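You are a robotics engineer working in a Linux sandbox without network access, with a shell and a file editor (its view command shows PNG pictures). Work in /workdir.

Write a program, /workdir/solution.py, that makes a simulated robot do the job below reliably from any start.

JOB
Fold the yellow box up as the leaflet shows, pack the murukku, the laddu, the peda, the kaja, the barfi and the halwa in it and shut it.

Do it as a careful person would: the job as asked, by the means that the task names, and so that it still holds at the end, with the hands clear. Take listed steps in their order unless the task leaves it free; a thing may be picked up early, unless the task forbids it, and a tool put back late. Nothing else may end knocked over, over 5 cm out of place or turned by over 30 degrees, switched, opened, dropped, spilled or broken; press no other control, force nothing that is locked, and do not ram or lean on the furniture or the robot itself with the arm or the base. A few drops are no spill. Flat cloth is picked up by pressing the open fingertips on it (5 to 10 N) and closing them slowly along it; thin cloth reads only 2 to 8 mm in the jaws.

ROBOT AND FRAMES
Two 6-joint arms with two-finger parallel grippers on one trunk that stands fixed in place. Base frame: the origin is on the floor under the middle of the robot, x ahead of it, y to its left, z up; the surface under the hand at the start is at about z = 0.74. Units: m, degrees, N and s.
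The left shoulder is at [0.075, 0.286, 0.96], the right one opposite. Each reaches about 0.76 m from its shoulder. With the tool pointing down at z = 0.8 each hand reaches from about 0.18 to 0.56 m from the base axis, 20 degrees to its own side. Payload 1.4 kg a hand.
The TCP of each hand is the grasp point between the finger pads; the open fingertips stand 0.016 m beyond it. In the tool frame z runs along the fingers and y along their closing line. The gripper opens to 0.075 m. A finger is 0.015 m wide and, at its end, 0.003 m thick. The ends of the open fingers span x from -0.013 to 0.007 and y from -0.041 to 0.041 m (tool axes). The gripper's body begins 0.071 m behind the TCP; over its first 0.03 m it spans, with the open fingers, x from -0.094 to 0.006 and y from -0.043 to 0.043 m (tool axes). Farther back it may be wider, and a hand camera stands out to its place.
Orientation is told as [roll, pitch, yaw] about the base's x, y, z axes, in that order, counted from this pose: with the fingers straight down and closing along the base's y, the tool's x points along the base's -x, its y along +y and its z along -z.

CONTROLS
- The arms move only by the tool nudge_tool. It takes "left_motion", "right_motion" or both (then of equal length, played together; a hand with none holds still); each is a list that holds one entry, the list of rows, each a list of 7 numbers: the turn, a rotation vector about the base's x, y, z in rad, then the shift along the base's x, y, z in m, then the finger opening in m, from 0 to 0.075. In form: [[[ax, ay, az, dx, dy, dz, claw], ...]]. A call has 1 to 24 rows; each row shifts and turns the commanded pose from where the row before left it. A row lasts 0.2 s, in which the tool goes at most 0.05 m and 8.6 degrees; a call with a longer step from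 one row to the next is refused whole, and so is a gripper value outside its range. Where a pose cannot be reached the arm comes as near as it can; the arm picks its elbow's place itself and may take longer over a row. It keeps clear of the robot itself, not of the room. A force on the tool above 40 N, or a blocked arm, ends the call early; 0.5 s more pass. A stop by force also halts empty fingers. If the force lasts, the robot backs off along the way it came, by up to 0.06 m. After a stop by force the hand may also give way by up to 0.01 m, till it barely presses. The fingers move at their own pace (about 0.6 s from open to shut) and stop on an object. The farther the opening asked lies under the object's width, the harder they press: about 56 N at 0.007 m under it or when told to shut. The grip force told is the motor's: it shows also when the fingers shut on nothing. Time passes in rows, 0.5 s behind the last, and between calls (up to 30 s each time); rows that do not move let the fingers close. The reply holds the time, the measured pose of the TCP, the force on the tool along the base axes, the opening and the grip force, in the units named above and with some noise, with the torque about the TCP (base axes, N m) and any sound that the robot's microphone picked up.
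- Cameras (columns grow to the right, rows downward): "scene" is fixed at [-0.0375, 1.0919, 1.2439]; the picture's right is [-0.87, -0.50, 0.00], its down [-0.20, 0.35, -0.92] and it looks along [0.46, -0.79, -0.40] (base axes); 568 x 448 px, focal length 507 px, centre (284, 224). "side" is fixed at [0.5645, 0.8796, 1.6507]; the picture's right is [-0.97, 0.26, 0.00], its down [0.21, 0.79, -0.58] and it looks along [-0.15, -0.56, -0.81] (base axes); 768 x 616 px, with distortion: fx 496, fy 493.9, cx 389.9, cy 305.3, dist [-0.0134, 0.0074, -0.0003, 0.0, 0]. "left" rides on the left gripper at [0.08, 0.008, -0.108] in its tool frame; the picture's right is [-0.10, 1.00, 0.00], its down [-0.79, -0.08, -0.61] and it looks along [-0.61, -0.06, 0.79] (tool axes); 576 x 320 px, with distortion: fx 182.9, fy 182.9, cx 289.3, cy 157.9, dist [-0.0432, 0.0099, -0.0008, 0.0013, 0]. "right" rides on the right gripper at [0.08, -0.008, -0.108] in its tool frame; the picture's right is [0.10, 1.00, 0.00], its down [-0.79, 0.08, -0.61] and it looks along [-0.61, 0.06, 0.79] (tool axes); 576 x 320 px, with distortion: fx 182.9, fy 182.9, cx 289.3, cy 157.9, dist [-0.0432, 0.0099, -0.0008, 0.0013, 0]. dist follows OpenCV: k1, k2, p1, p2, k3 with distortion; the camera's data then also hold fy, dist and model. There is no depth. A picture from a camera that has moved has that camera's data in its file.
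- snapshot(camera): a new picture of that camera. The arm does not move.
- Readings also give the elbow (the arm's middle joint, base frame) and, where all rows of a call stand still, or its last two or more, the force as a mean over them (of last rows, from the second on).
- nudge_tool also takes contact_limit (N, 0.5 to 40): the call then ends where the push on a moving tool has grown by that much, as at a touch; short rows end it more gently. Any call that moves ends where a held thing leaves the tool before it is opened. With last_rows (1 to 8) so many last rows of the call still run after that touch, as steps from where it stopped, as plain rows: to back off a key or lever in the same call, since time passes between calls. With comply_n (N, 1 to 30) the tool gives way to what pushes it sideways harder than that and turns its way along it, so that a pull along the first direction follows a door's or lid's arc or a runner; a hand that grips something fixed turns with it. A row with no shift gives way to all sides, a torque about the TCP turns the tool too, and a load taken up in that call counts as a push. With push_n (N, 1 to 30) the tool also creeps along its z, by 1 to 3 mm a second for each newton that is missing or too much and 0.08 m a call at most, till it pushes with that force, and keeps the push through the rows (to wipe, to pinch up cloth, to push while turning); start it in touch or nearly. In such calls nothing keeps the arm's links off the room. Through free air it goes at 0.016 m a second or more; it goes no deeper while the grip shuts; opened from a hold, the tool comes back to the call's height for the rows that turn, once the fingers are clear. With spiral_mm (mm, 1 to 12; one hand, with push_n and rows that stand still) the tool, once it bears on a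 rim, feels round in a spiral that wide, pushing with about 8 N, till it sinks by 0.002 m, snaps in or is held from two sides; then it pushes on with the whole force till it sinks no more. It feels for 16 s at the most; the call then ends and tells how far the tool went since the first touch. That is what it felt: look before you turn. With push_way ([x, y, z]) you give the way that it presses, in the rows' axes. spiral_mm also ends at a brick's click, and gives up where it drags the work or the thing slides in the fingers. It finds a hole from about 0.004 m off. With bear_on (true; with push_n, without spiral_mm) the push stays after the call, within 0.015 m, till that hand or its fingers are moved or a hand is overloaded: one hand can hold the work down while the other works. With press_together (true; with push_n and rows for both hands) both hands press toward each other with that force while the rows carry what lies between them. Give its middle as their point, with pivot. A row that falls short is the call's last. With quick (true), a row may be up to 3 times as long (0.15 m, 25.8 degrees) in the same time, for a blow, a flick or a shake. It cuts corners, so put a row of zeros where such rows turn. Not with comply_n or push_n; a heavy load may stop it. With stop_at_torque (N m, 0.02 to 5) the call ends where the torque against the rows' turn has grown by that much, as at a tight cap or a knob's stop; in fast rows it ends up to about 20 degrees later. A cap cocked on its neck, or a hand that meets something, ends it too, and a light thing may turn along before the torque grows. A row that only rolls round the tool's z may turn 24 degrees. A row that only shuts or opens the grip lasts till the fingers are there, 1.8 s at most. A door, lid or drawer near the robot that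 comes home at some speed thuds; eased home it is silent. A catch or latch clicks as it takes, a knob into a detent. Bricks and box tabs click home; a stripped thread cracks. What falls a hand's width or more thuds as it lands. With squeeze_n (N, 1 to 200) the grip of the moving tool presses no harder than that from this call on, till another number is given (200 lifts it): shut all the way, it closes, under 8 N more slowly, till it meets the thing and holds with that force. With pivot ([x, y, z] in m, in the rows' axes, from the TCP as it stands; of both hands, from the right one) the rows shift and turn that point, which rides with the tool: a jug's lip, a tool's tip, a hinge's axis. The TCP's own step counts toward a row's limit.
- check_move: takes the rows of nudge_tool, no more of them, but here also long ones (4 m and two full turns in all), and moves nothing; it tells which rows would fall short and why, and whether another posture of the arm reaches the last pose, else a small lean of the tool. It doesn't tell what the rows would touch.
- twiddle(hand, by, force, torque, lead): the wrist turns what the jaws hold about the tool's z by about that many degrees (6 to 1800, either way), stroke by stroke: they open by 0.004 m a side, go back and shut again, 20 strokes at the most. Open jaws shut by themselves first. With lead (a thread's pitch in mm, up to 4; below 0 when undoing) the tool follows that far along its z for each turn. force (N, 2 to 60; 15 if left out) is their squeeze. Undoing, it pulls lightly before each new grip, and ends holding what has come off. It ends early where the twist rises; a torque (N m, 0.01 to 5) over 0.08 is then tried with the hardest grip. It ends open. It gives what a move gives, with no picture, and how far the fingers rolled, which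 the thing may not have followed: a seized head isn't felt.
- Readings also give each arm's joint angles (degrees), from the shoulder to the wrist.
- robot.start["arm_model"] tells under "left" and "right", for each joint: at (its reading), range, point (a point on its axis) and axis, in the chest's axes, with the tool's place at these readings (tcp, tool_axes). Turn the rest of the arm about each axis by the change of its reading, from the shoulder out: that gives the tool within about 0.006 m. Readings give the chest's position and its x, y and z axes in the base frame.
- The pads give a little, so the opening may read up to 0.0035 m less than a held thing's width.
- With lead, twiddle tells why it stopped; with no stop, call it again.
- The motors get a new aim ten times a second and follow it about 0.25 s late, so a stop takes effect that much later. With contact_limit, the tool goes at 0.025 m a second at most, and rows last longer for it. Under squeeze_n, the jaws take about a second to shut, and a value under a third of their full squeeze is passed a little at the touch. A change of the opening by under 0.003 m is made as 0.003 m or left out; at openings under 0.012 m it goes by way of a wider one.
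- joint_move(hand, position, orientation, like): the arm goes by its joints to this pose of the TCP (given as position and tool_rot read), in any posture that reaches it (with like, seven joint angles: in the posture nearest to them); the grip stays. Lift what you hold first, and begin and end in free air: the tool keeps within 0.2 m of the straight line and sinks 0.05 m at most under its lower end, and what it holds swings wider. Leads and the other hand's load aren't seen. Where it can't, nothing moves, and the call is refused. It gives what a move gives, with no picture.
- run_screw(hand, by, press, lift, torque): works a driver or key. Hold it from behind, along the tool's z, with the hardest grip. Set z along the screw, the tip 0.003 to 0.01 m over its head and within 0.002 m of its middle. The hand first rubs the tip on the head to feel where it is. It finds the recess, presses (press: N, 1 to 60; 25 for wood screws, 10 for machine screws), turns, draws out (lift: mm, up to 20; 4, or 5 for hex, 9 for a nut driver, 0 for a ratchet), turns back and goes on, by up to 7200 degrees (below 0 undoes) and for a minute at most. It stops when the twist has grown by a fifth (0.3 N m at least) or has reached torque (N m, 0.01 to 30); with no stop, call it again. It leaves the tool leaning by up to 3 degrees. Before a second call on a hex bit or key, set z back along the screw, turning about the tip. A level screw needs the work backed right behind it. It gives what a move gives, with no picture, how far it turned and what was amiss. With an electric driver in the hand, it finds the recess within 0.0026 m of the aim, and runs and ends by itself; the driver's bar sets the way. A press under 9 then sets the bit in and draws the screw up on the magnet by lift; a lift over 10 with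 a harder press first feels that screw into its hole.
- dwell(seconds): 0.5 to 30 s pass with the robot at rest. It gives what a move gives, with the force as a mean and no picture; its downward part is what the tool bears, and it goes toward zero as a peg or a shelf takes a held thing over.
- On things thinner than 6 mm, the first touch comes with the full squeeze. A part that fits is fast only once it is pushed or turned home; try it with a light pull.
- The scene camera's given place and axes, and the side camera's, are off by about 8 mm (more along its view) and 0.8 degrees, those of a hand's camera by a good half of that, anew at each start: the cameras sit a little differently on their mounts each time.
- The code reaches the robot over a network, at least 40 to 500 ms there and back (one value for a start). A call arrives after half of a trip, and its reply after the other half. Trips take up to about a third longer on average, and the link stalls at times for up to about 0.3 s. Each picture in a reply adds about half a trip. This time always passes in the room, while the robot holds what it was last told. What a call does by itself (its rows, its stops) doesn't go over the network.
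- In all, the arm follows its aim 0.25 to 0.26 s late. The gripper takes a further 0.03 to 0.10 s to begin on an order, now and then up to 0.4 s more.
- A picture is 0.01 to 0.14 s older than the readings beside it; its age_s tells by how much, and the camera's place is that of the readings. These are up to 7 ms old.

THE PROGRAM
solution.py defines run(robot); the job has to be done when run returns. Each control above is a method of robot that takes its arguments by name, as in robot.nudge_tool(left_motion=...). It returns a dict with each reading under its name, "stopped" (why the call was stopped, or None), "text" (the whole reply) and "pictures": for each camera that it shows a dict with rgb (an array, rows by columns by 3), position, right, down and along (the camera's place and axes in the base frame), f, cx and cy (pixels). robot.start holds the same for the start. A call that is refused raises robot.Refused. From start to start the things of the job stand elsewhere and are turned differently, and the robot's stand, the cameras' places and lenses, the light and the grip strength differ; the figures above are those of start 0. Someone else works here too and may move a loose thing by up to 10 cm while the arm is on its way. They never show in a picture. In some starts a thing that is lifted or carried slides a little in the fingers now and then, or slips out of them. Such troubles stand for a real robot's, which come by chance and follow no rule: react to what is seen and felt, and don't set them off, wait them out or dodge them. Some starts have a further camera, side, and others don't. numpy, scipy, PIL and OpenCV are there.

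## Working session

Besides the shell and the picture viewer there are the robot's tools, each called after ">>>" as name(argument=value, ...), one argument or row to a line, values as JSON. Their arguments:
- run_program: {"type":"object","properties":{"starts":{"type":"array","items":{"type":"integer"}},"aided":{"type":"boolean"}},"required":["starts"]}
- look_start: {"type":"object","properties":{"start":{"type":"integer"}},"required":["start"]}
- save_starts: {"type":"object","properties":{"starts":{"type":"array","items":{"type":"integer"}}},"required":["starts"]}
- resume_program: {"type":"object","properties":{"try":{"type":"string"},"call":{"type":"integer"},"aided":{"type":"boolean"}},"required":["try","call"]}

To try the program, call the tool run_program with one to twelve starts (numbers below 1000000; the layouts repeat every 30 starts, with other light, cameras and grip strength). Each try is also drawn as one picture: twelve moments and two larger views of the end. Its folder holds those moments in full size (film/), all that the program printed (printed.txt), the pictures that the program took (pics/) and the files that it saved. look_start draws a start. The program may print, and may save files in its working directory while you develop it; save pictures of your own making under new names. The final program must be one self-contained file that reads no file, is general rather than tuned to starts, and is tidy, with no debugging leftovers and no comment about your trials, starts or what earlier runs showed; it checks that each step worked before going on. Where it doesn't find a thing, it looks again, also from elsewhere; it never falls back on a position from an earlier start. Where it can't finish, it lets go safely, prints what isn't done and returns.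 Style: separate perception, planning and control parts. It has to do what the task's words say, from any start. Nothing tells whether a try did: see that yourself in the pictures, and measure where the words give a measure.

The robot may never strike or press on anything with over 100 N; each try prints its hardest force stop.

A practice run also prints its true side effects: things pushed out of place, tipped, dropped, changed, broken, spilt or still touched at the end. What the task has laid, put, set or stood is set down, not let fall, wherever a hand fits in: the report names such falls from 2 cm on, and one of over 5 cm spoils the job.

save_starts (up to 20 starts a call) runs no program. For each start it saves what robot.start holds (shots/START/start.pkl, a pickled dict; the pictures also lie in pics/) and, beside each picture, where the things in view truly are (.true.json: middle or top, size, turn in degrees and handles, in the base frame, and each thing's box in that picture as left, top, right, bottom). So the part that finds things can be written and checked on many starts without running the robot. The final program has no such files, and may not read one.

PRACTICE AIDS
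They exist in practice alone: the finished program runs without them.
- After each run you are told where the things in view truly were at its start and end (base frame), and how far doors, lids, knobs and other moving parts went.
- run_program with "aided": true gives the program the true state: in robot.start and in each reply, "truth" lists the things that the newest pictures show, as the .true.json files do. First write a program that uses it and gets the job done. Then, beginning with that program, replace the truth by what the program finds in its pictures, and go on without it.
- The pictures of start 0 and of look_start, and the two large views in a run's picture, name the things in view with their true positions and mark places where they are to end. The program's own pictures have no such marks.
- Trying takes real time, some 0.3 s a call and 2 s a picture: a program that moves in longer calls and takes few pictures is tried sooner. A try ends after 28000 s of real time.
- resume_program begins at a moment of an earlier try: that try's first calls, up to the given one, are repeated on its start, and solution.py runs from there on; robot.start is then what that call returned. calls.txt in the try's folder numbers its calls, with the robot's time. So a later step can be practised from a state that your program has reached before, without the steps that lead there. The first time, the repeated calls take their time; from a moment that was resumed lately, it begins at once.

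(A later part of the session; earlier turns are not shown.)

```bash
cd /workdir && wc -l src/*.py dev/*.py tools/*
```

```text
   250 src/a_base.py
   193 src/c_plan.py
   148 src/d_control.py
   366 src/e_job.py
    21 dev/ba.py
    70 dev/devtools.py
     6 dev/exp_10.py
    33 dev/exp_11.py
     4 dev/exp_12.py
    11 dev/exp_13.py
     5 dev/exp_14.py
    10 dev/exp_15.py
     8 dev/exp_16.py
     8 dev/exp_17.py
    20 dev/exp_18.py
     3 dev/exp_19.py
    17 dev/exp_2.py
    27 dev/exp_3.py
    29 dev/exp_4.py
    17 dev/exp_5.py
    16 dev/exp_6.py
    18 dev/exp_7.py
     8 dev/exp_8.py
    14 dev/exp_9.py
   114 dev/exp_cal.py
    21 dev/exp_probe.py
    30 dev/kfit.py
    87 dev/lib.py
    24 dev/lib0.py
    19 dev/offcal.py
    61 dev/pnp.py
    17 dev/steps.py
    16 tools/body.py
    23 tools/dry.py
     3 tools/exp.sh
    41 tools/feas.py
     3 tools/lg.sh
     2 tools/log.sh
    18 tools/mont.py
    23 tools/rect.py
    15 tools/stiff.py
    10 tools/summ.py
  1829 total
```

```bash
cd /workdir && cat src/a_base.py src/c_plan.py
```

```text
"""Fold the yellow snack box, pack the six sweets into it and shut it."""
import copy
import functools
import itertools

import cv2
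import numpy as np
from scipy.spatial.distance import cdist
from scipy.spatial.transform import Rotation

# ======================================================================== geometry and models
# Poses are 4 x 4 matrices, lengths are in m and angles in degrees. Leading axes hold batches.

X, Y, Z = np.eye(3)
HANDS = ("left", "right")
TABLE_Z = 0.74
WIDE = 0.075        # largest finger opening
TIP = 0.016         # from the TCP to the fingertips


def norm(v):
    return np.linalg.norm(v, axis=-1)


def unit(v):
    return np.asarray(v, float) / np.maximum(norm(v), 1e-12)[..., None]


def cross(a, b):
    a, b = np.asarray(a), np.asarray(b)
    return a[..., [1, 2, 0]] * b[..., [2, 0, 1]] - a[..., [2, 0, 1]] * b[..., [1, 2, 0]]


def wrap(angle, period=360.0):
    return (angle + period / 2) % period - period / 2


def bearing(x, y):
    return np.degrees(np.arctan2(y, x))


def shift(x=0.0, y=0.0, z=0.0):
    offset = np.stack(np.broadcast_arrays(x, y, z), -1)
    pose = np.tile(np.eye(4), offset.shape[:-1] + (1, 1))
    pose[..., :3, 3] = offset
    return pose


def turn(axis, angle):
    spin = np.zeros((4, 4))
    spin[:3, :3] = cross(np.eye(3), unit(axis))
    angle = np.radians(angle)[..., None, None]
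    return np.eye(4) + np.sin(angle) * spin + (1 - np.cos(angle)) * (spin @ spin)


def turn_by(vector):
    return turn(vector, norm(vector))


def turn_between(first, second):
    """Rotation vector (degrees, base axes) that takes the first pose's axes to the second's."""
    return Rotation.from_matrix(second[:3, :3] @ first[:3, :3].T).as_rotvec(degrees=True)


def inverse(pose):
    return np.linalg.inv(pose)


def apply(pose, points):
    """One point, or rows of points, carried by a pose."""
    points = np.asarray(points, float)
    offset = pose[..., :3, 3] if points.ndim == 1 else pose[..., None, :3, 3]
    return points @ np.swapaxes(pose[..., :3, :3], -1, -2) + offset


def between(first, second, step=0.03, angle=6.0):
    """Even steps from the first pose (left out) to the second."""
    way, spin = second[:3, 3] - first[:3, 3], turn_between(first, second)
    count = int(np.ceil(max(1.0, norm(way) / step, norm(spin) / angle)))
    parts = np.arange(1, count + 1) / count
    poses = turn(spin, parts * norm(spin)) @ first
    poses[:, :3, 3] = first[:3, 3] + parts[:, None] * way
    return poses


DOWN = turn(Y, 180.0)   # the tool with its fingers straight down


class Arm:
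    """Kinematics of one arm. Its poses are those of the point between the fingertips, in tool axes."""

    JOINTS = [0, 1, 3, 4, 5, 6]
    NEUTRAL = np.array([0.0, 0.0, 90.0, 0.0, 90.0, 0.0])       # upper arm upright, the rest straight ahead
    SAG = np.array([0.0, 0.05, 0.0, 0.56, 0.6, 0.0])           # degrees that a link bends per N m
    PLAY = np.array([0.17, 0.07, 0.0, 0.03, 0.09, 0.07])       # degrees that a link trails its motor
    STIFFNESS = np.array([80.0, 85.0, 85.0, 14.0, 12.0, 10.0])  # N m per rad
    WEIGHTS = np.array([0.0, 12.7, 8.8, 4.4, 3.4, 5.4])        # N
    # Errors: joint zeros (6), shift and tilt of the base (3 + 2), shift and turn of the camera (3 + 3).
    ERROR_MEAN = np.r_[np.zeros(10), -0.5, np.zeros(6)]
    ERROR_SPREAD = np.r_[0.3, 0.5, 0.5, 3.0, 0.6, 2.5, 0.010, 0.005, 0.005, 0.4, 0.4, [0.005] * 3, [0.35] * 3]
    # Drag: friction at no load (6, degrees), friction per load (6), share of the weight that no motor bears (1).
    DRAG_MEAN = np.r_[0.25, 0.5, 0.5, 0.6, 0.75, 0.8, [0.18] * 6, 0.05]
    DRAG_SPREAD = np.r_[[0.2] * 6, [0.06] * 6, 0.06]

    def __init__(self, description, chest):
        self.limits = np.array(description["range"], float)[self.JOINTS]
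        self.zero = np.array(description["at"], float)[self.JOINTS]
        self.points = apply(chest, np.array(description["point"], float)[self.JOINTS])
        self.axes = unit(np.array(description["axis"], float)[self.JOINTS] @ chest[:3, :3].T)
        tool = shift(*description["tcp"])
        tool[:3, :3] = Rotation.from_matrix(np.array(description["tool_axes"], float).T).as_matrix()
        self.tool = chest @ tool @ shift(z=TIP)
        self.tool, self.axes, self.points = self.chain(self.NEUTRAL)[:3]
        self.zero = self.NEUTRAL
        self.errors, self.drag = self.ERROR_MEAN, self.DRAG_MEAN

    def chain(self, q):
        """The tool's pose, the joints' axes and points on them, and each link's motion from neutral."""
        link, links = np.eye(4), []
        for joint, (axis, point) in enumerate(zip(self.axes, self.points)):
            motion = turn(axis, q[..., joint] - self.zero[joint])
            motion[..., :3, 3] = point - motion[..., :3, :3] @ point
            link = link @ motion
            links.append(link)
        links = np.stack(links, -3)
        axes = (links[..., :3, :3] @ self.axes[..., None])[..., 0]
        points = (links[..., :3, :3] @ self.points[..., None])[..., 0] + links[..., :3, 3]
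        return link @ self.tool, axes, points, links

    def unchain(self, pose):
        """Joint angles for a pose, elbow up. Beyond the arm's reach the elbow's angle passes its limit."""
        base, shoulder, elbow, bend = self.points[:4]
        wrist = np.array([self.points[4, 0], *self.points[5, 1:]])
        motion = pose @ inverse(self.tool)
        reach = apply(motion, wrist) - base
        swing = bearing(reach[..., 0], reach[..., 1])
        hand = turn(Z, -swing) @ motion
        pitch = bearing(hand[..., 0, 0], -hand[..., 2, 0])
        yaw = np.degrees(np.arcsin(np.clip(hand[..., 1, 0], -1.0, 1.0)))
        roll = bearing(hand[..., 1, 1], -hand[..., 1, 2])
        first, upper, fore, last = (v[0] - 1j * v[2] for v in (shoulder - base, elbow - shoulder, bend - elbow, wrist - bend))
        span = norm(reach[..., :2]) - 1j * reach[..., 2] - first - last * np.exp(1j * np.radians(pitch))
        cosine = (abs(span) ** 2 - abs(upper) ** 2 - abs(fore) ** 2) / (2 * abs(upper) * abs(fore))
        knee = np.arccos(np.clip(cosine, -1.0, 1.0)) - np.angle(fore / upper)
        lift = np.degrees(np.angle(span / (upper + fore * np.exp(1j * knee))))
        knee = np.degrees(knee)
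        angles = np.stack([swing, lift, knee, wrap(pitch - lift - knee), yaw, roll], -1)
        return self.NEUTRAL + angles * np.sign(self.axes.sum(1))

    def angles(self, pose):
        """Like unchain, without what the small skews of the axes leave over."""
        q = self.unchain(pose)
        return q + wrap(q - self.unchain(self.chain(q)[0]))

    def load(self, q):
        """The torque of the arm's own weight on each joint."""
        pose, axes, points = self.chain(q)[:3]
        centres = np.concatenate([(points[..., :3, :] + points[..., 1:4, :]) / 2, points[..., 4:, :],
                                  apply(pose, [[-0.044, 0.0, -0.101]])], -2)
        beyond = np.triu(np.ones((6, 6))) * self.WEIGHTS
        return (axes * cross(beyond @ centres - beyond.sum(1)[:, None] * points, -Z)).sum(-1)

    def torques(self, q, force):
        pose, axes, points = self.chain(q)[:3]
        return (cross(axes, pose[..., None, :3, 3] - points) * np.asarray(force)[..., None, :]).sum(-1)

    def give(self, q, force):
        """How far the command has to lie beyond q for the fingertips to push with this force."""
        torques = self.torques(q, force)
        return np.degrees(torques / self.STIFFNESS) + self.SAG * torques

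    def drag_terms(self, q, way, force):
        """How far each joint trails its command, per unit of each of the figures in DRAG_MEAN."""
        load, degrees = self.load(q), np.degrees(1.0 / self.STIFFNESS)
        return np.c_[np.diag(way), np.diag(way * np.abs(load - self.torques(q, force)) * degrees), -load * degrees]

    def mount(self, errors):
        return shift(*(self.points[0] + errors[6:9])) @ turn_by([*errors[9:11], 0.0]) @ shift(*-self.points[0])

    def pose(self, q, way=0.0, errors=None):
        """The true pose when the motors read q, having last turned that way."""
        errors = self.errors if errors is None else errors
        return self.mount(errors) @ self.chain(q + errors[:6] + self.SAG * self.load(q) - self.PLAY * way)[0]

    def solve(self, pose):
        """What the motors read when the tool truly has this pose."""
        q = self.angles(inverse(self.mount(self.errors)) @ pose) - self.errors[:6]
        return q - self.SAG * self.load(q)

    def room(self, q):
        """Degrees left to the nearest joint limit."""
        return np.minimum(q - self.limits[:, 0], self.limits[:, 1] - q).min(-1)


CARD = 0.003        # thickness of the card


def mirrored(half):
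    return half + [(r, -t) for r, t in half[::-1]]


def pattern():
    """The blank in mm. For each panel: its parent, its hinge's place, the way it points, and its outline.

    The box's x runs from the front wall to the lid. A panel's own x runs out from its hinge, its y along
    the hinge and its z out of its inner face.
    """
    panels = {
        "floor": (None, 0.0, 0.0, 0, mirrored([(-85.0, -95.0), (85.0, -95.0)])),
        "front wall": ("floor", -86.6, 0.0, 180, mirrored([(0.0, -96.0), (50.9, -96.0)])),
        "wall top": ("front wall", -137.5, 0.0, 180, mirrored([(0.0, -94.2), (6.8, -94.2)])),
        "inner wall": ("wall top", -144.3, 0.0, 180, mirrored(
            [(0.0, -94.2), (50.0, -91.5), (50.0, -72.0), (52.9, -71.0), (52.9, -37.0), (50.0, -36.0)])),
        "back wall": ("floor", 86.8, 0.0, 0, mirrored([(0.0, -96.0), (50.7, -96.0)])),
        "lid": ("back wall", 137.5, 0.0, 0, mirrored([(0.0, -92.2), (164.5, -92.2)])),
        "tuck flap": ("lid", 302.0, 0.0, 0, mirrored([(0.0, -87.7), (43.0, -75.7)])),
    }
    ear = [(0.0, 3.0), (60.0, 3.0), (60.0, 39.5), (40.5, 49.8), (0.0, 49.8)]
    wing = [(0.0, 7.2), (1.8, 7.2), (16.3, 14.0), (32.3, 32.5), (43.1, 55.5), (43.1, 141.5), (0.0, 158.2)]
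    for name, side in (("left", 1), ("right", -1)):
        panels[name + " side"] = ("floor", 0.0, side * 96.5, side * 90, mirrored([(0.0, -85.0), (51.5, -85.0)]))
        panels[name + " front ear"] = (name + " side", -83.0, side * 96.5, 180, [(r, -side * t) for r, t in ear])
        panels[name + " back ear"] = (name + " side", 83.0, side * 96.5, 0, [(r, side * t) for r, t in ear])
        panels[name + " wing"] = ("lid", 137.5, side * 92.2, side * 90, [(r, -side * t) for r, t in wing])
    return panels


class Box:
    """The box as a tree of flat panels: where it lies and how far each hinge is folded."""

    PARENT = {name: panel[0] for name, panel in pattern().items()}
    FLAT = {name: shift(u / 1000, v / 1000, CARD / 2) @ turn(Z, way) for name, (_, u, v, way, _) in pattern().items()}
    OUTLINE = {name: np.array(panel[4]) / 1000 for name, panel in pattern().items()}

    def __init__(self, pose, angles=None):
        self.pose = pose
        self.angles = dict.fromkeys(self.PARENT, 0.0) | (angles or {})

    def folded(self, angles):
        return Box(self.pose, self.angles | angles)

    def frame(self, name, angle=None):
        """A panel's pose, if need be at other angles of its own hinge."""
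        parent = self.PARENT[name]
        if parent is None:
            return self.pose @ self.FLAT[name]
        angle = self.angles[name] if angle is None else angle
        return self.frame(parent) @ inverse(self.FLAT[parent]) @ self.FLAT[name] @ turn(-Y, angle)


# ======================================================================== planning

class Failure(Exception):
    """A step did not work."""


class Block:
    """An obstacle: the space between two corners in some frame."""

    def __init__(self, pose, low, high):
        self.half = (np.array(high) - low) / 2
        self.into = inverse(pose @ shift(*(low + self.half)))

    def gaps(self, balls):
        beyond = np.abs(apply(self.into, balls[..., :3])) - self.half
        return norm(np.maximum(beyond, 0.0)) + np.minimum(beyond.max(-1), 0.0) - balls[..., 3]


def panel_blocks(box, without=()):
    return [Block(box.frame(name), [*outline.min(0), -CARD / 2], [*outline.max(0), CARD / 2])
            for name, outline in Box.OUTLINE.items()
            if name not in without and apply(box.frame(name), np.c_[outline, 0 * outline[:, 0]])[..., 2].max() > TABLE_Z + 0.01]


STAND = Block(np.eye(4), [-0.4, -0.6, 0.84], [0.16, 0.6, 0.89])
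# Balls (x, y, z, radius) that cover one finger and the rest of a hand, from the point between the fingertips.
FINGER = np.array([(0, 2, -3, 3), (-4, 3, -14, 6), (-2, 5, -30, 6), (-18, 5, -30, 6), (-3, 8, -50, 8), (-22, 8, -50, 8),
                   (-40, 6, -50, 7), (-6, 10, -72, 11), (-33, 10, -72, 11), (-60, 8, -72, 9), (-84, 4, -76, 6)]) / 1000
PALM = np.array([(x, y, -97, 14) for x in (-76, -44, -10) for y in (-29, 0, 29)]
                + [(-44, 0, z, 31) for z in (-125, -155, -185, -215)]
                + [(-82, 0, -118, 16), (10, 0, -132, 9), (35, 0, -132, 9), (60, 0, -132, 9), (88, 0, -134, 20)]) / 1000


def gripper_balls(opening):
    finger = FINGER + np.multiply.outer(opening, [[0.0, 0.5, 0.0, 0.0]])
    return np.concatenate([finger, finger * [1, -1, 1, 1], np.broadcast_to(PALM, finger.shape[:-2] + PALM.shape)], -2)


def arm_balls(arm, q, opening, mount=np.eye(4)):
    """Balls that cover a hand and its arm."""
    pose, _, points, links = arm.chain(q)
    gripper = gripper_balls(np.broadcast_to(opening, q.shape[:-1]))
    parts = np.linspace(0.0, 1.0, 6)[:, None]
    centres = [apply(pose, gripper[..., :3]), apply(links[..., 3, :, :], arm.points[4] + [[0, 0, 0.026], [-0.04, 0, 0.026]]),
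               points[..., 3:4, :] * (1 - parts) + points[..., 2:3, :] * parts,
               points[..., 2:3, :] * (1 - parts) + points[..., 1:2, :] * parts]
    centres = apply(mount, np.concatenate(centres, -2))
    radii = np.r_[FINGER[:, 3], FINGER[:, 3], PALM[:, 3], 0.037, 0.03, [0.04] * 6, [0.044] * 6]
    return np.concatenate([centres, np.broadcast_to(radii[:, None], centres.shape[:-1] + (1,))], -1)


def ball_gaps(balls, others):
    """Distance from each ball to the nearest of the others."""
    others = others.reshape(-1, 4)
    nearest = (cdist(balls.reshape(-1, 4)[:, :3], others[:, :3]) - others[:, 3]).min(1)
    return nearest.reshape(balls.shape[:-1]) - balls[..., 3]


class Postures:
    """A batch of postures of one arm, both as it truly stands and as the robot takes it to be commanded."""

    def __init__(self, arm, q, opening=0.0, force=np.zeros(3)):
        command = q + arm.give(q, force)
        self.true = arm_balls(arm, q + arm.errors[:6], opening, arm.mount(arm.errors))
        self.told = arm_balls(arm, command, opening)
        self.room = np.minimum(np.minimum(arm.room(q), arm.room(command)), np.minimum(q[..., 2] - 24.0, q[..., 1] + 60.0))

    def slack(self, blocks):
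        """Free space in m round each posture. A degree to a joint's limit counts as a millimetre."""
        hand = self.told[..., :-12, :]
        own = norm(hand[..., None, :3] - self.told[..., None, -5:, :3]) - hand[..., 3:] - 0.036
        gaps = [(self.room[..., None] - 3.0) / 1000, own.min(-1), STAND.gaps(hand) - 0.012,
                STAND.gaps(self.true[..., :-12, :]), np.where(self.true[..., 3] > 0.0065, self.true[..., 2] - self.true[..., 3] - TABLE_Z, 1.0)]
        return functools.reduce(np.minimum, [gap.min(-1) for gap in gaps + [block.gaps(self.true) for block in blocks]])

    def slack_to(self, other):
        return np.minimum(ball_gaps(self.true, other.true), ball_gaps(self.told, other.told) - 0.005).min(-1)

    def __getitem__(self, which):
        part = copy.copy(self)
        part.true, part.told, part.room = self.true[which], self.told[which], self.room[which]
        return part


def leaning(ahead=0.0, left=0.0, yaw=0.0):
    """Tool axes with the fingers pointing down, and ahead and to the left by these angles."""
    return turn(X, left) @ turn(-Y, ahead) @ turn(Z, yaw) @ DOWN


def grid(*values):
    return [np.array(column, float) for column in zip(*itertools.product(*values))]


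def placed(axes, points):
    """Poses with these axes at these points."""
    poses = axes + 0.0 * np.asarray(points)[..., :1, None]
    poses[..., :3, 3] = points
    return poses


def merit(slack, enough=0.015):
    return np.where(slack > 0.0, np.sqrt(np.clip(slack / enough, 0.0, 1.0)), -np.inf)


def bulge(axes, way, height=0.0):
    """How far the shut fingers stand out that way from the point between their tips, at some height above it."""
    corners = np.array([(x, y * (0.004 + 0.2 * height), -height) for x in (-0.006 - 0.6 * height, 0.006) for y in (-1, 1)])
    return ((np.asarray(way)[..., None, :] @ axes[..., :3, :3]) * corners).sum(-1).max(-1)[..., None]


class Options:
    """Ways in which a hand could do one thing: paths of poses, rated by the free space round them."""

    def __init__(self, hand, paths, costs, blocks, opening=0.0, force=np.zeros(3), keep=150):
        count = paths.shape[1]
        some = np.arange(count) if count < 20 else np.linspace(0, count - 1, 9).round().astype(int)
        q = hand.arm.solve(paths[:, some])
        reached = np.flatnonzero(hand.arm.room(q).min(1) > 3.0)
        postures = Postures(hand.arm, q[reached], np.broadcast_to(opening, count)[some], np.broadcast_to(force, (count, 3))[some])
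        scores = merit(postures.slack(blocks).min(1)) - costs[reached]
        order = np.argsort(-scores)[:min(keep, np.isfinite(scores).sum())]
        self.hand, self.numbers, self.scores, self.postures = hand, reached[order], scores[order], postures[order]
        self.paths = paths[self.numbers]
        if os.environ.get('OPT'): print(hand.name, 'paths', len(paths), np.isfinite(costs).sum(), 'reached', len(reached), np.isfinite(costs[reached]).sum(), 'free', len(order), (postures.slack(blocks)[postures.slack(blocks).min(1).argmax()] * 1000).round() if len(reached) else q[hand.arm.room(q).min(1).argmax()][[0, -1]], file=sys.stdout)  # DEV


def best_one(choices, task):
    """The hand and the path that rate best among these options."""
    best = max(choices, key=lambda options: options.scores.max(initial=-np.inf))
    if not len(best.scores):
        raise Failure("no hand has room to " + task)
    best_one.log = (best.scores[0], best.numbers[0])  # DEV
    return best.hand, best.paths[0]


def best_pair(choices, task):
    """Of pairs of options for the two hands, the two paths that go best together."""
    best, top = None, -np.inf
    for first, second in choices:
        for k, score in enumerate(first.scores[:25] if len(second.scores) else ()):
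            if score + second.scores[0] + 1.0 <= top:
                break
            totals = score + second.scores + merit(second.postures.slack_to(first.postures[k]).min(1), 0.025)
            if totals.max() > top:
                best, top = ((first, k), (second, totals.argmax())), totals.max()
    if best is None:
        raise Failure("the hands have no room to " + task)
    best_pair.log = (top, best)
    return [(options.hand, options.paths[k]) for options, k in best]


def press_poses(pose, spots):
    """Poses of shut fingers that stand on these spots of the flat card, and how awkward each is."""
    ahead, left, yaw = grid((0, 15, 30, 42), (-40, -27, -14, 0, 14, 27, 40), (-100, -65, -30, 0, 30, 65, 100))
    axes = (pose @ leaning(ahead, left, yaw))[:, None]
    points = apply(pose, np.c_[spots, np.full(len(spots), CARD)])
    poses = placed(axes, points + bulge(axes, -Z) * Z).reshape(-1, 4, 4)
    return poses, 0.8 * (1.0 + poses[:, 2, 2]) + np.repeat(np.abs(yaw), len(spots)) / 2000


def pinch_poses(spots, ways):
    """In a panel's frame, poses of jaws round it: their tips at one of the spots and pointing one of the ways."""
    spot, way, flip = grid(range(len(spots)), ways, (0, 180))
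    r, t = np.array(spots)[spot.astype(int)].T
    return shift(r, t) @ turn(Z, way) @ turn(Y, 90.0) @ turn(Z, 90.0 + flip)


def route(arm, start, goal, opening, blocks, other, margin):
    """Joint angles of a free way from start to goal, or None."""
    def raised(q, heights):
        return arm.solve(shift(z=heights) @ arm.pose(q))

    def slack(q):
        postures = Postures(arm, q, opening)
        return np.minimum(postures.slack(blocks), postures.slack_to(other))

    if Postures(arm, goal, opening).slack_to(other) < margin:
        return None
    heights = grid((0.0, 0.04, 0.09, 0.15), (0.0, 0.04, 0.09, 0.15))
    corners = np.stack([raised(start, heights[0]), raised(goal, heights[1])], 1)
    detours = np.tile(corners, (8, 1, 1)) + np.random.default_rng(0).normal(0.0, 15.0, (8 * len(corners), 1, 6))
    parts = np.linspace(0.0, 1.0, 10)[:, None]
    for vias in (corners, detours):
        ways = np.concatenate([np.broadcast_to(start, vias[:, :1].shape), vias, np.broadcast_to(goal, vias[:, :1].shape)], 1)
        q = (ways[:, :-1, None] * (1 - parts) + ways[:, 1:, None] * parts).reshape(len(ways), -1, 6)
        ends = [slack(end) - 0.003 + 0.0007 * norm(q - end) for end in (start, goal)]
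        spare = (slack(q) - np.minimum(0.012, np.minimum(*ends))).min(1)
        score = np.where(spare > margin / 3 - 0.006, 10000 * np.minimum(spare, 0.002) - norm(np.diff(ways, axis=1)).sum(1), -np.inf)
        if np.isfinite(score.max()):
            return ways[score.argmax(), 1:]
    return None
```

```bash
cd /workdir && cat src/d_control.py; cat dev/devtools.py dev/steps.py tools/exp.sh tools/lg.sh
```

```text
# ======================================================================== control

class Hand:
    """One arm: turns wanted true poses into rows of nudge_tool, making up for the joints' friction."""

    def __init__(self, name, start):
        chest = shift(*start["chest position"])
        chest[:3, :3] = Rotation.from_matrix(np.array(start["chest axes"], float).T).as_matrix()
        self.name = name
        self.side = 1 if name == "left" else -1
        self.arm = Arm(start["arm_model"][name], chest)
        self.way = np.zeros(6)                                     # the way each joint last turned
        self.run = np.zeros(6)                                     # and how far it has come that way
        self.lags = []                                             # drag terms and lags seen in free air
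        self.read(start)
        self.grip = float(np.clip(self.opening, 0.0, WIDE))
        self.restart()

    def restart(self):
        """Take the measured pose as the commanded one, as the robot does after a stop."""
        self.aim = self.command = self.q                           # joint angles last wanted and commanded
        self.push = np.zeros(3)                                    # force last wanted
        self.sent = self.arm.chain(self.q)[0] @ shift(z=-TIP)      # pose last commanded
        self.rows = []

    def read(self, reply):
        tcp = shift(*reply[self.name + "_position"])
        tcp[:3, :3] = Rotation.from_euler("xyz", reply[self.name + "_tool_rot"], degrees=True).as_matrix()
        self.q = self.arm.angles(tcp @ DOWN @ shift(z=TIP))
        self.opening = reply[self.name + "_grip_width"]
        self.force = np.array(reply[self.name + "_force"], float)

    def pose(self):
        """Where the fingertips are, with the links bent by what the motors' lag says they push."""
        lag = self.command - self.q
        band = [self.arm.drag_terms(self.q, np.full(6, way), self.push) @ self.arm.drag for way in (-1.0, 1.0)]
        torques = Arm.STIFFNESS * np.radians(lag - np.clip(lag, *band))
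        return self.arm.pose(self.q - Arm.SAG * torques, self.way)

    def learn_drag(self):
        """After a move in free air, refit the friction to how far the joints trail."""
        terms = self.arm.drag_terms(self.q, self.way, self.push)
        self.lags += list(np.c_[terms, self.command - self.q - terms @ Arm.DRAG_MEAN][np.abs(self.run) > 2.0])
        if self.lags:
            terms, lags = np.array(self.lags)[:, :-1] * Arm.DRAG_SPREAD, np.clip(np.array(self.lags)[:, -1], -2.0, 2.0)
            self.arm.drag = Arm.DRAG_MEAN + Arm.DRAG_SPREAD * np.linalg.solve(terms.T @ terms + 0.1 * np.eye(13), terms.T @ lags)

    def tip(self):
        return self.pose()[:3, 3]

    def goal(self):
        return self.arm.pose(self.aim)

    def postures(self):
        return Postures(self.arm, self.aim, self.grip, self.push)

    def add_row(self, q, push):
        """Queue the row that takes the joints to q while the fingertips push with that force."""
        self.way = np.clip(self.way + (q - self.aim + 0.2 * self.arm.give(q, push - self.push)) / 0.06, -1.0, 1.0)
        self.run = np.where(self.run * self.way >= np.abs(self.run), self.run, 0.0) + q - self.aim
        self.command = np.clip(q + self.arm.drag_terms(q, self.way, push) @ self.arm.drag + self.arm.give(q, push),
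                               self.arm.limits[:, 0] + 1.2, self.arm.limits[:, 1] - 1.2)
        tcp = self.arm.chain(self.command)[0] @ shift(z=-TIP)
        self.rows.append([*np.radians(turn_between(self.sent, tcp)), *(tcp - self.sent)[:3, 3], self.grip])
        self.aim, self.sent, self.push = q, tcp, push

    def to(self, pose=None, grip=None, force=np.zeros(3), step=0.03, rows=1):
        """Queue a straight move to a pose, during which the push changes evenly to the one given."""
        poses = between(self.goal(), self.goal() if pose is None else pose, step)
        path = np.vstack([self.aim, self.aim if pose is None else self.arm.solve(poses)])
        if self.arm.room(path[1:]).min() < 0.5:
            raise Failure(f"out of reach {self.name} {path[self.arm.room(path).argmin()].round()}")
        before, opening, count = self.push, self.grip, max(rows, len(poses))
        for part in np.arange(1, count + 1) / count:
            if grip is not None:
                self.grip = float(grip if pose is None else opening * (1.0 - part) + grip * part)
            q = np.array([np.interp(part, np.linspace(0.0, 1.0, len(path)), angles) for angles in path.T])
            self.add_row(q, before + (force - before) * part)
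        return self

    def swing(self, way):
        """Queue a move by the joints through these postures."""
        for q in way:
            count = max(np.abs(q - self.aim).max() / 7.0, norm((self.arm.pose(q) - self.goal())[:3, 3]) / 0.035)
            for step in np.linspace(self.aim, q, int(np.ceil(count - 0.01)) + 1)[1:]:
                self.add_row(step, np.zeros(3))
        return self


class Rig:
    """The robot: both hands and the cameras."""

    def __init__(self, robot):
        self.robot = robot
        self.left, self.right = self.hands = [Hand(name, robot.start) for name in HANDS]

    def other(self, hand):
        return self.right if hand is self.left else self.left

    def play(self, rest=1, **options):
        """Run the queued rows of one or both hands together, followed by some rows at rest."""
        moving = [hand for hand in self.hands if hand.rows]
        if not moving:
            return None
        count = max(len(hand.rows) for hand in moving) + rest
        table = np.array([hand.rows + [[0.0] * 6 + [hand.grip]] * (count - len(hand.rows)) for hand in moving])
        splits = np.ceil(np.maximum(norm(table[..., :3]) / 0.148, norm(table[..., 3:6]) / 0.049).max(0) + 1e-9)
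        table[..., :6] /= splits[:, None]
        table = np.repeat(table, splits.astype(int), axis=1)
        for first in range(0, table.shape[1], 24):
            motions = {hand.name + "_motion": [part[first:first + 24].tolist()] for hand, part in zip(moving, table)}
            reply = self.robot.nudge_tool(**motions, **options)
            for hand in self.hands:
                hand.rows = []
                hand.read(reply)
            trouble = reply["stopped"] or [f"{key}: {reply[key]}" for key in reply if "out of reach" in key]
            if trouble:
                for hand in self.hands:
                    hand.restart()
                raise Failure(str(trouble))
        return reply

    def parked(self, hand):
        return shift(0.29, 0.38 * hand.side, 0.95) @ leaning(15.0, 0.0, 20.0 * hand.side)

    def bring(self, goals, blocks):
        """Take the hands through free air to their poses, one after the other, making way if need be."""
        moves = list(goals.items())
        parks = [(hand, self.parked(hand)) for hand in self.hands if norm(hand.push) == 0.0]
        plans = [moves, moves[::-1]] + [[park] + order for order in (moves, moves[::-1]) for park in parks if park[0] is not order[0][0]]
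        for margin, plan in itertools.product((0.015, 0.0), plans):
            standing, ways = {hand: hand.postures() for hand in self.hands}, []
            at = {hand: hand.aim for hand in self.hands}
            for hand, pose in plan:
                way = route(hand.arm, at[hand], hand.arm.solve(pose), hand.grip, blocks, standing[self.other(hand)], margin)
                if way is None:
                    break
                at[hand], standing[hand] = way[-1], Postures(hand.arm, way[-1], hand.grip)
                ways.append((hand, way))
            else:
                for hand, way in ways:
                    hand.swing(way)
                    self.play()
                    hand.learn_drag()
                return
        raise Failure("no free way for the hands")


import pickle, sys, time, os
np.set_printoptions(precision=1, suppress=True, linewidth=220)
class Spy:
    """wraps the robot: remembers truth, logs"""
    def __init__(s, robot):
        s.r = robot; s.start = robot.start; s.Refused = robot.Refused; s.T = {}; s.now = {}; s.n = 0; s.note(robot.start); s.out = open('log.txt', 'w'); s.last = robot.start; s.shown = {}
    def note(s, r):
        if 'truth' in r: s.now = {t['name'].replace('yellow box ', '').replace('lid wing', 'wing'): t for t in r['truth']}; s.T.update(s.now)
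    def say(s, *a): print(*a, file=s.out, flush=True)
    def __getattr__(s, name):
        def call(**kw):
            r = getattr(s.r, name)(**kw); s.n += 1; s.note(r)
            if 't' in r: s.last = r
            return r
        return call
    def angles(s):
        b = s.now.get('yellow box'); items = {}
        if b: items['box'] = f"{b['centre'][0]*1000:.0f},{b['centre'][1]*1000:.0f},{b['centre'][2]*1000-741:.0f} y{b['yaw']+90:.0f} t{b['tilt']}"
        for n, t in sorted(s.now.items()):
            if 'now' in t: items[n] = f"{''.join(w[0] for w in n.split())}={round(t['now'], 1 if 0.5 < abs(t['now']) < 25 else None)}"
        out = [v for k, v in items.items() if s.shown.get(k, v[:v.find('=')] + '=0') != v]; s.shown.update(items)
        return '| ' + ' '.join(out)
def fmt(v, d=0): return ','.join(f'{x:.{d}f}' for x in v)
class DevRig(Rig):
    tag = ''; frame = np.eye(4); data = []
    def play(s, rest=1, **kw):
        moving = [h for h in s.hands if h.rows]; r = Rig.play(s, rest, **kw); I = inverse(s.frame)
        if r is None: return
        s.tag = s.tag or sys._getframe(1).f_code.co_name
        extra = {k: str(v)[:90] for k, v in r.items() if not k.startswith(('left_', 'right_', 'chest', 'left j', 'right j', 'stops so', 'stopped in')) and k not in ('text', 't', 'truth', 'pictures') and v}
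        txt = ''
        for h in moving:
            a, b = I @ h.goal(), I @ h.pose()
            txt += f" {h.name[0]} {fmt(a[:3,3]*1000)} e {fmt((b-a)[:3,3]*1000)} {norm(turn_between(a,b)):.0f}d F {fmt(I[:3,:3]@h.force)} g{h.opening*1000:.0f}" + (f"/{r[h.name+chr(95)+'grasp_force']:.0f}N" if h.opening > 0.001 and r.get(h.name+"_grasp_force",0) > 2 else "")
            s.data.append((h.name, h.q, h.aim, h.command, h.way, h.force, r[h.name + '_moment'], s.tag))
        s.robot.say(f"#{s.robot.n} {s.tag}{txt}", s.robot.angles(), extra or '')
        pickle.dump(s.data, open('data.pkl', 'wb')); s.tag = ''
        return r
    def snap(s, *cams):
        for c in cams:
            r = s.robot.snapshot(camera=c); a = s.robot.angles()
            if len(a) > 2: s.robot.say(f'#{s.robot.n} snap', c, a)
            pickle.dump((c, r['pictures'][c], {h.name: (h.q, h.way, h.opening) for h in s.hands}, s.robot.now, dict(s.robot.T)), open(f'snap{s.robot.n:04d}.pkl', 'wb'))
        return r['pictures'][c]
    def box(s, **exp):
        T = s.robot.T; b = T['yellow box']
        box = Box(shift(b['centre'][0], b['centre'][1], TABLE_Z) @ turn(Z, b['yaw'] + 90.0), {n: T[n]['now'] for n in Box.PARENT if n in T and 'now' in T[n]})
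        for n in Box.PARENT:
            k = ''.join(w[0] for w in n.split())
            if k in exp and ('fake' in s.robot.last or n not in T): box.angles[n] = exp[k]
        s.frame = box.pose; return box
def setup(robot, start=0, state=None):
    spy = Spy(robot); errs, Rb, c = pickle.load(open(f'/workdir/dev/cal{start}.pkl', 'rb'))
    if state: spy.start = pickle.load(open(f'/workdir/shots/{start}/start.pkl', 'rb'))
    rig = DevRig(spy)
    for h in rig.hands:
        e = errs[h.name].copy(); i = [0, 1, 2, 3, 4, 5, 9, 10, 14, 15, 16]; e[i] = np.degrees(e[i]); e[8] -= 0.003; h.arm.errors = e
    rig.frame = shift(*c); rig.frame[:3, :3] = Rb
    if state:
        spy.n, st, T, rig.frame = pickle.load(open('/workdir/runs/' + state, 'rb')); spy.T = T | spy.T
        for h in rig.hands: h.__dict__.update(st[h.name]); h.run = h.run * 0; h.learn_drag()
    return rig
def save(rig):
    pickle.dump((rig.robot.n, {h.name: {k: v for k, v in h.__dict__.items() if k != 'arm'} for h in rig.hands}, rig.robot.T, rig.frame), open(f'state{rig.robot.n}.pkl', 'wb')); rig.robot.say('SAVED', rig.robot.n)
def mm(x=0, y=0, z=0): return shift(x / 1000, y / 1000, z / 1000)
def guarded(f):
    def run(robot):
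        try: f(robot)
        except Failure as e: print('FAIL', e)
    return run
def devjob(robot, start=9, state=None, **exp):
    rig = setup(robot, start, state); job = Job(rig); T = rig.robot.T; t = T['pink tray']; P = shift(*t['centre'][:2], TABLE_Z) @ turn(Z, t['yaw'] + 90.0)
    job.room = [Block(P, [-.14, -.1, 0], [.14, .1, .014]), Block(P, [-.115, -.07, 0], [.115, .075, .04]), Block(np.eye(4), [.45, P[1, 3] + .53, .7], [.8, 1.2, 1.02])]
    def look():
        old = job.box; rig.snap('side'); job.box = rig.box(**exp)
        if old and 'fake' in rig.robot.last: job.box = old
        elif old: job.box.angles = {n: job.box.angles[n] if n in rig.robot.now else a for n, a in old.angles.items()}
        rig.frame = job.box.pose
    job.look = look; job.box = rig.box(**exp)
    return job, rig
def go(rig, tag, **kw): rig.tag = tag; return rig.play(**kw)
def grasp(r, t, slant=0, flip=0):
    """in a flap's frame; slant>0: fingers point toward +y; flip=0: camera toward -y"""
    return mm(r, t, 0) @ turn(Z, -slant) @ np.array([[0, 0, -1, 0], [-1, 0, 0, 0], [0, 1, 0, 0], [0, 0, 0, 1.]]) @ turn(Z, 180. * flip)
def side_pinches(box): return np.concatenate([box.frame(n + ' side') @ pinch_poses([(0.02, t) for t in (-0.04, 0, 0.04)], 180 + np.arange(-60, 61, 10)) for n in HANDS])
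def wing_pinches(side, ways=np.arange(-10, 101, 10), ts=(0.125,)): return pinch_poses([(0.022, -side * t) for t in ts], 180 - side * ways)
def tuck_pinches(): return pinch_poses([(0.02, t) for t in (-0.06, -0.03, 0, 0.03, 0.06)], 180 + np.arange(-90, 91, 15))
#!/bin/bash
# exp.sh name [start] < body : builds a dev solution.py and dry-runs it
cd /workdir; cat > dev/exp_$1.py; cat src/a_base.py src/c_plan.py src/d_control.py src/e_job.py dev/devtools.py dev/steps.py dev/exp_$1.py > solution.py; python3 tools/dry.py $2
#!/bin/bash
# newest log without bring lines; a second hand that only holds is dropped with -h
cd /workdir; d=${D:-$(ls -d runs/* | tail -1)}; echo $d; sed 's/np\.[a-z0-9]*//g' $d/log.txt | grep -v -E "^#[0-9]+ (bring|let_go|shut_fingers) .*\| *$" | cut -c1-${1:-170}
```

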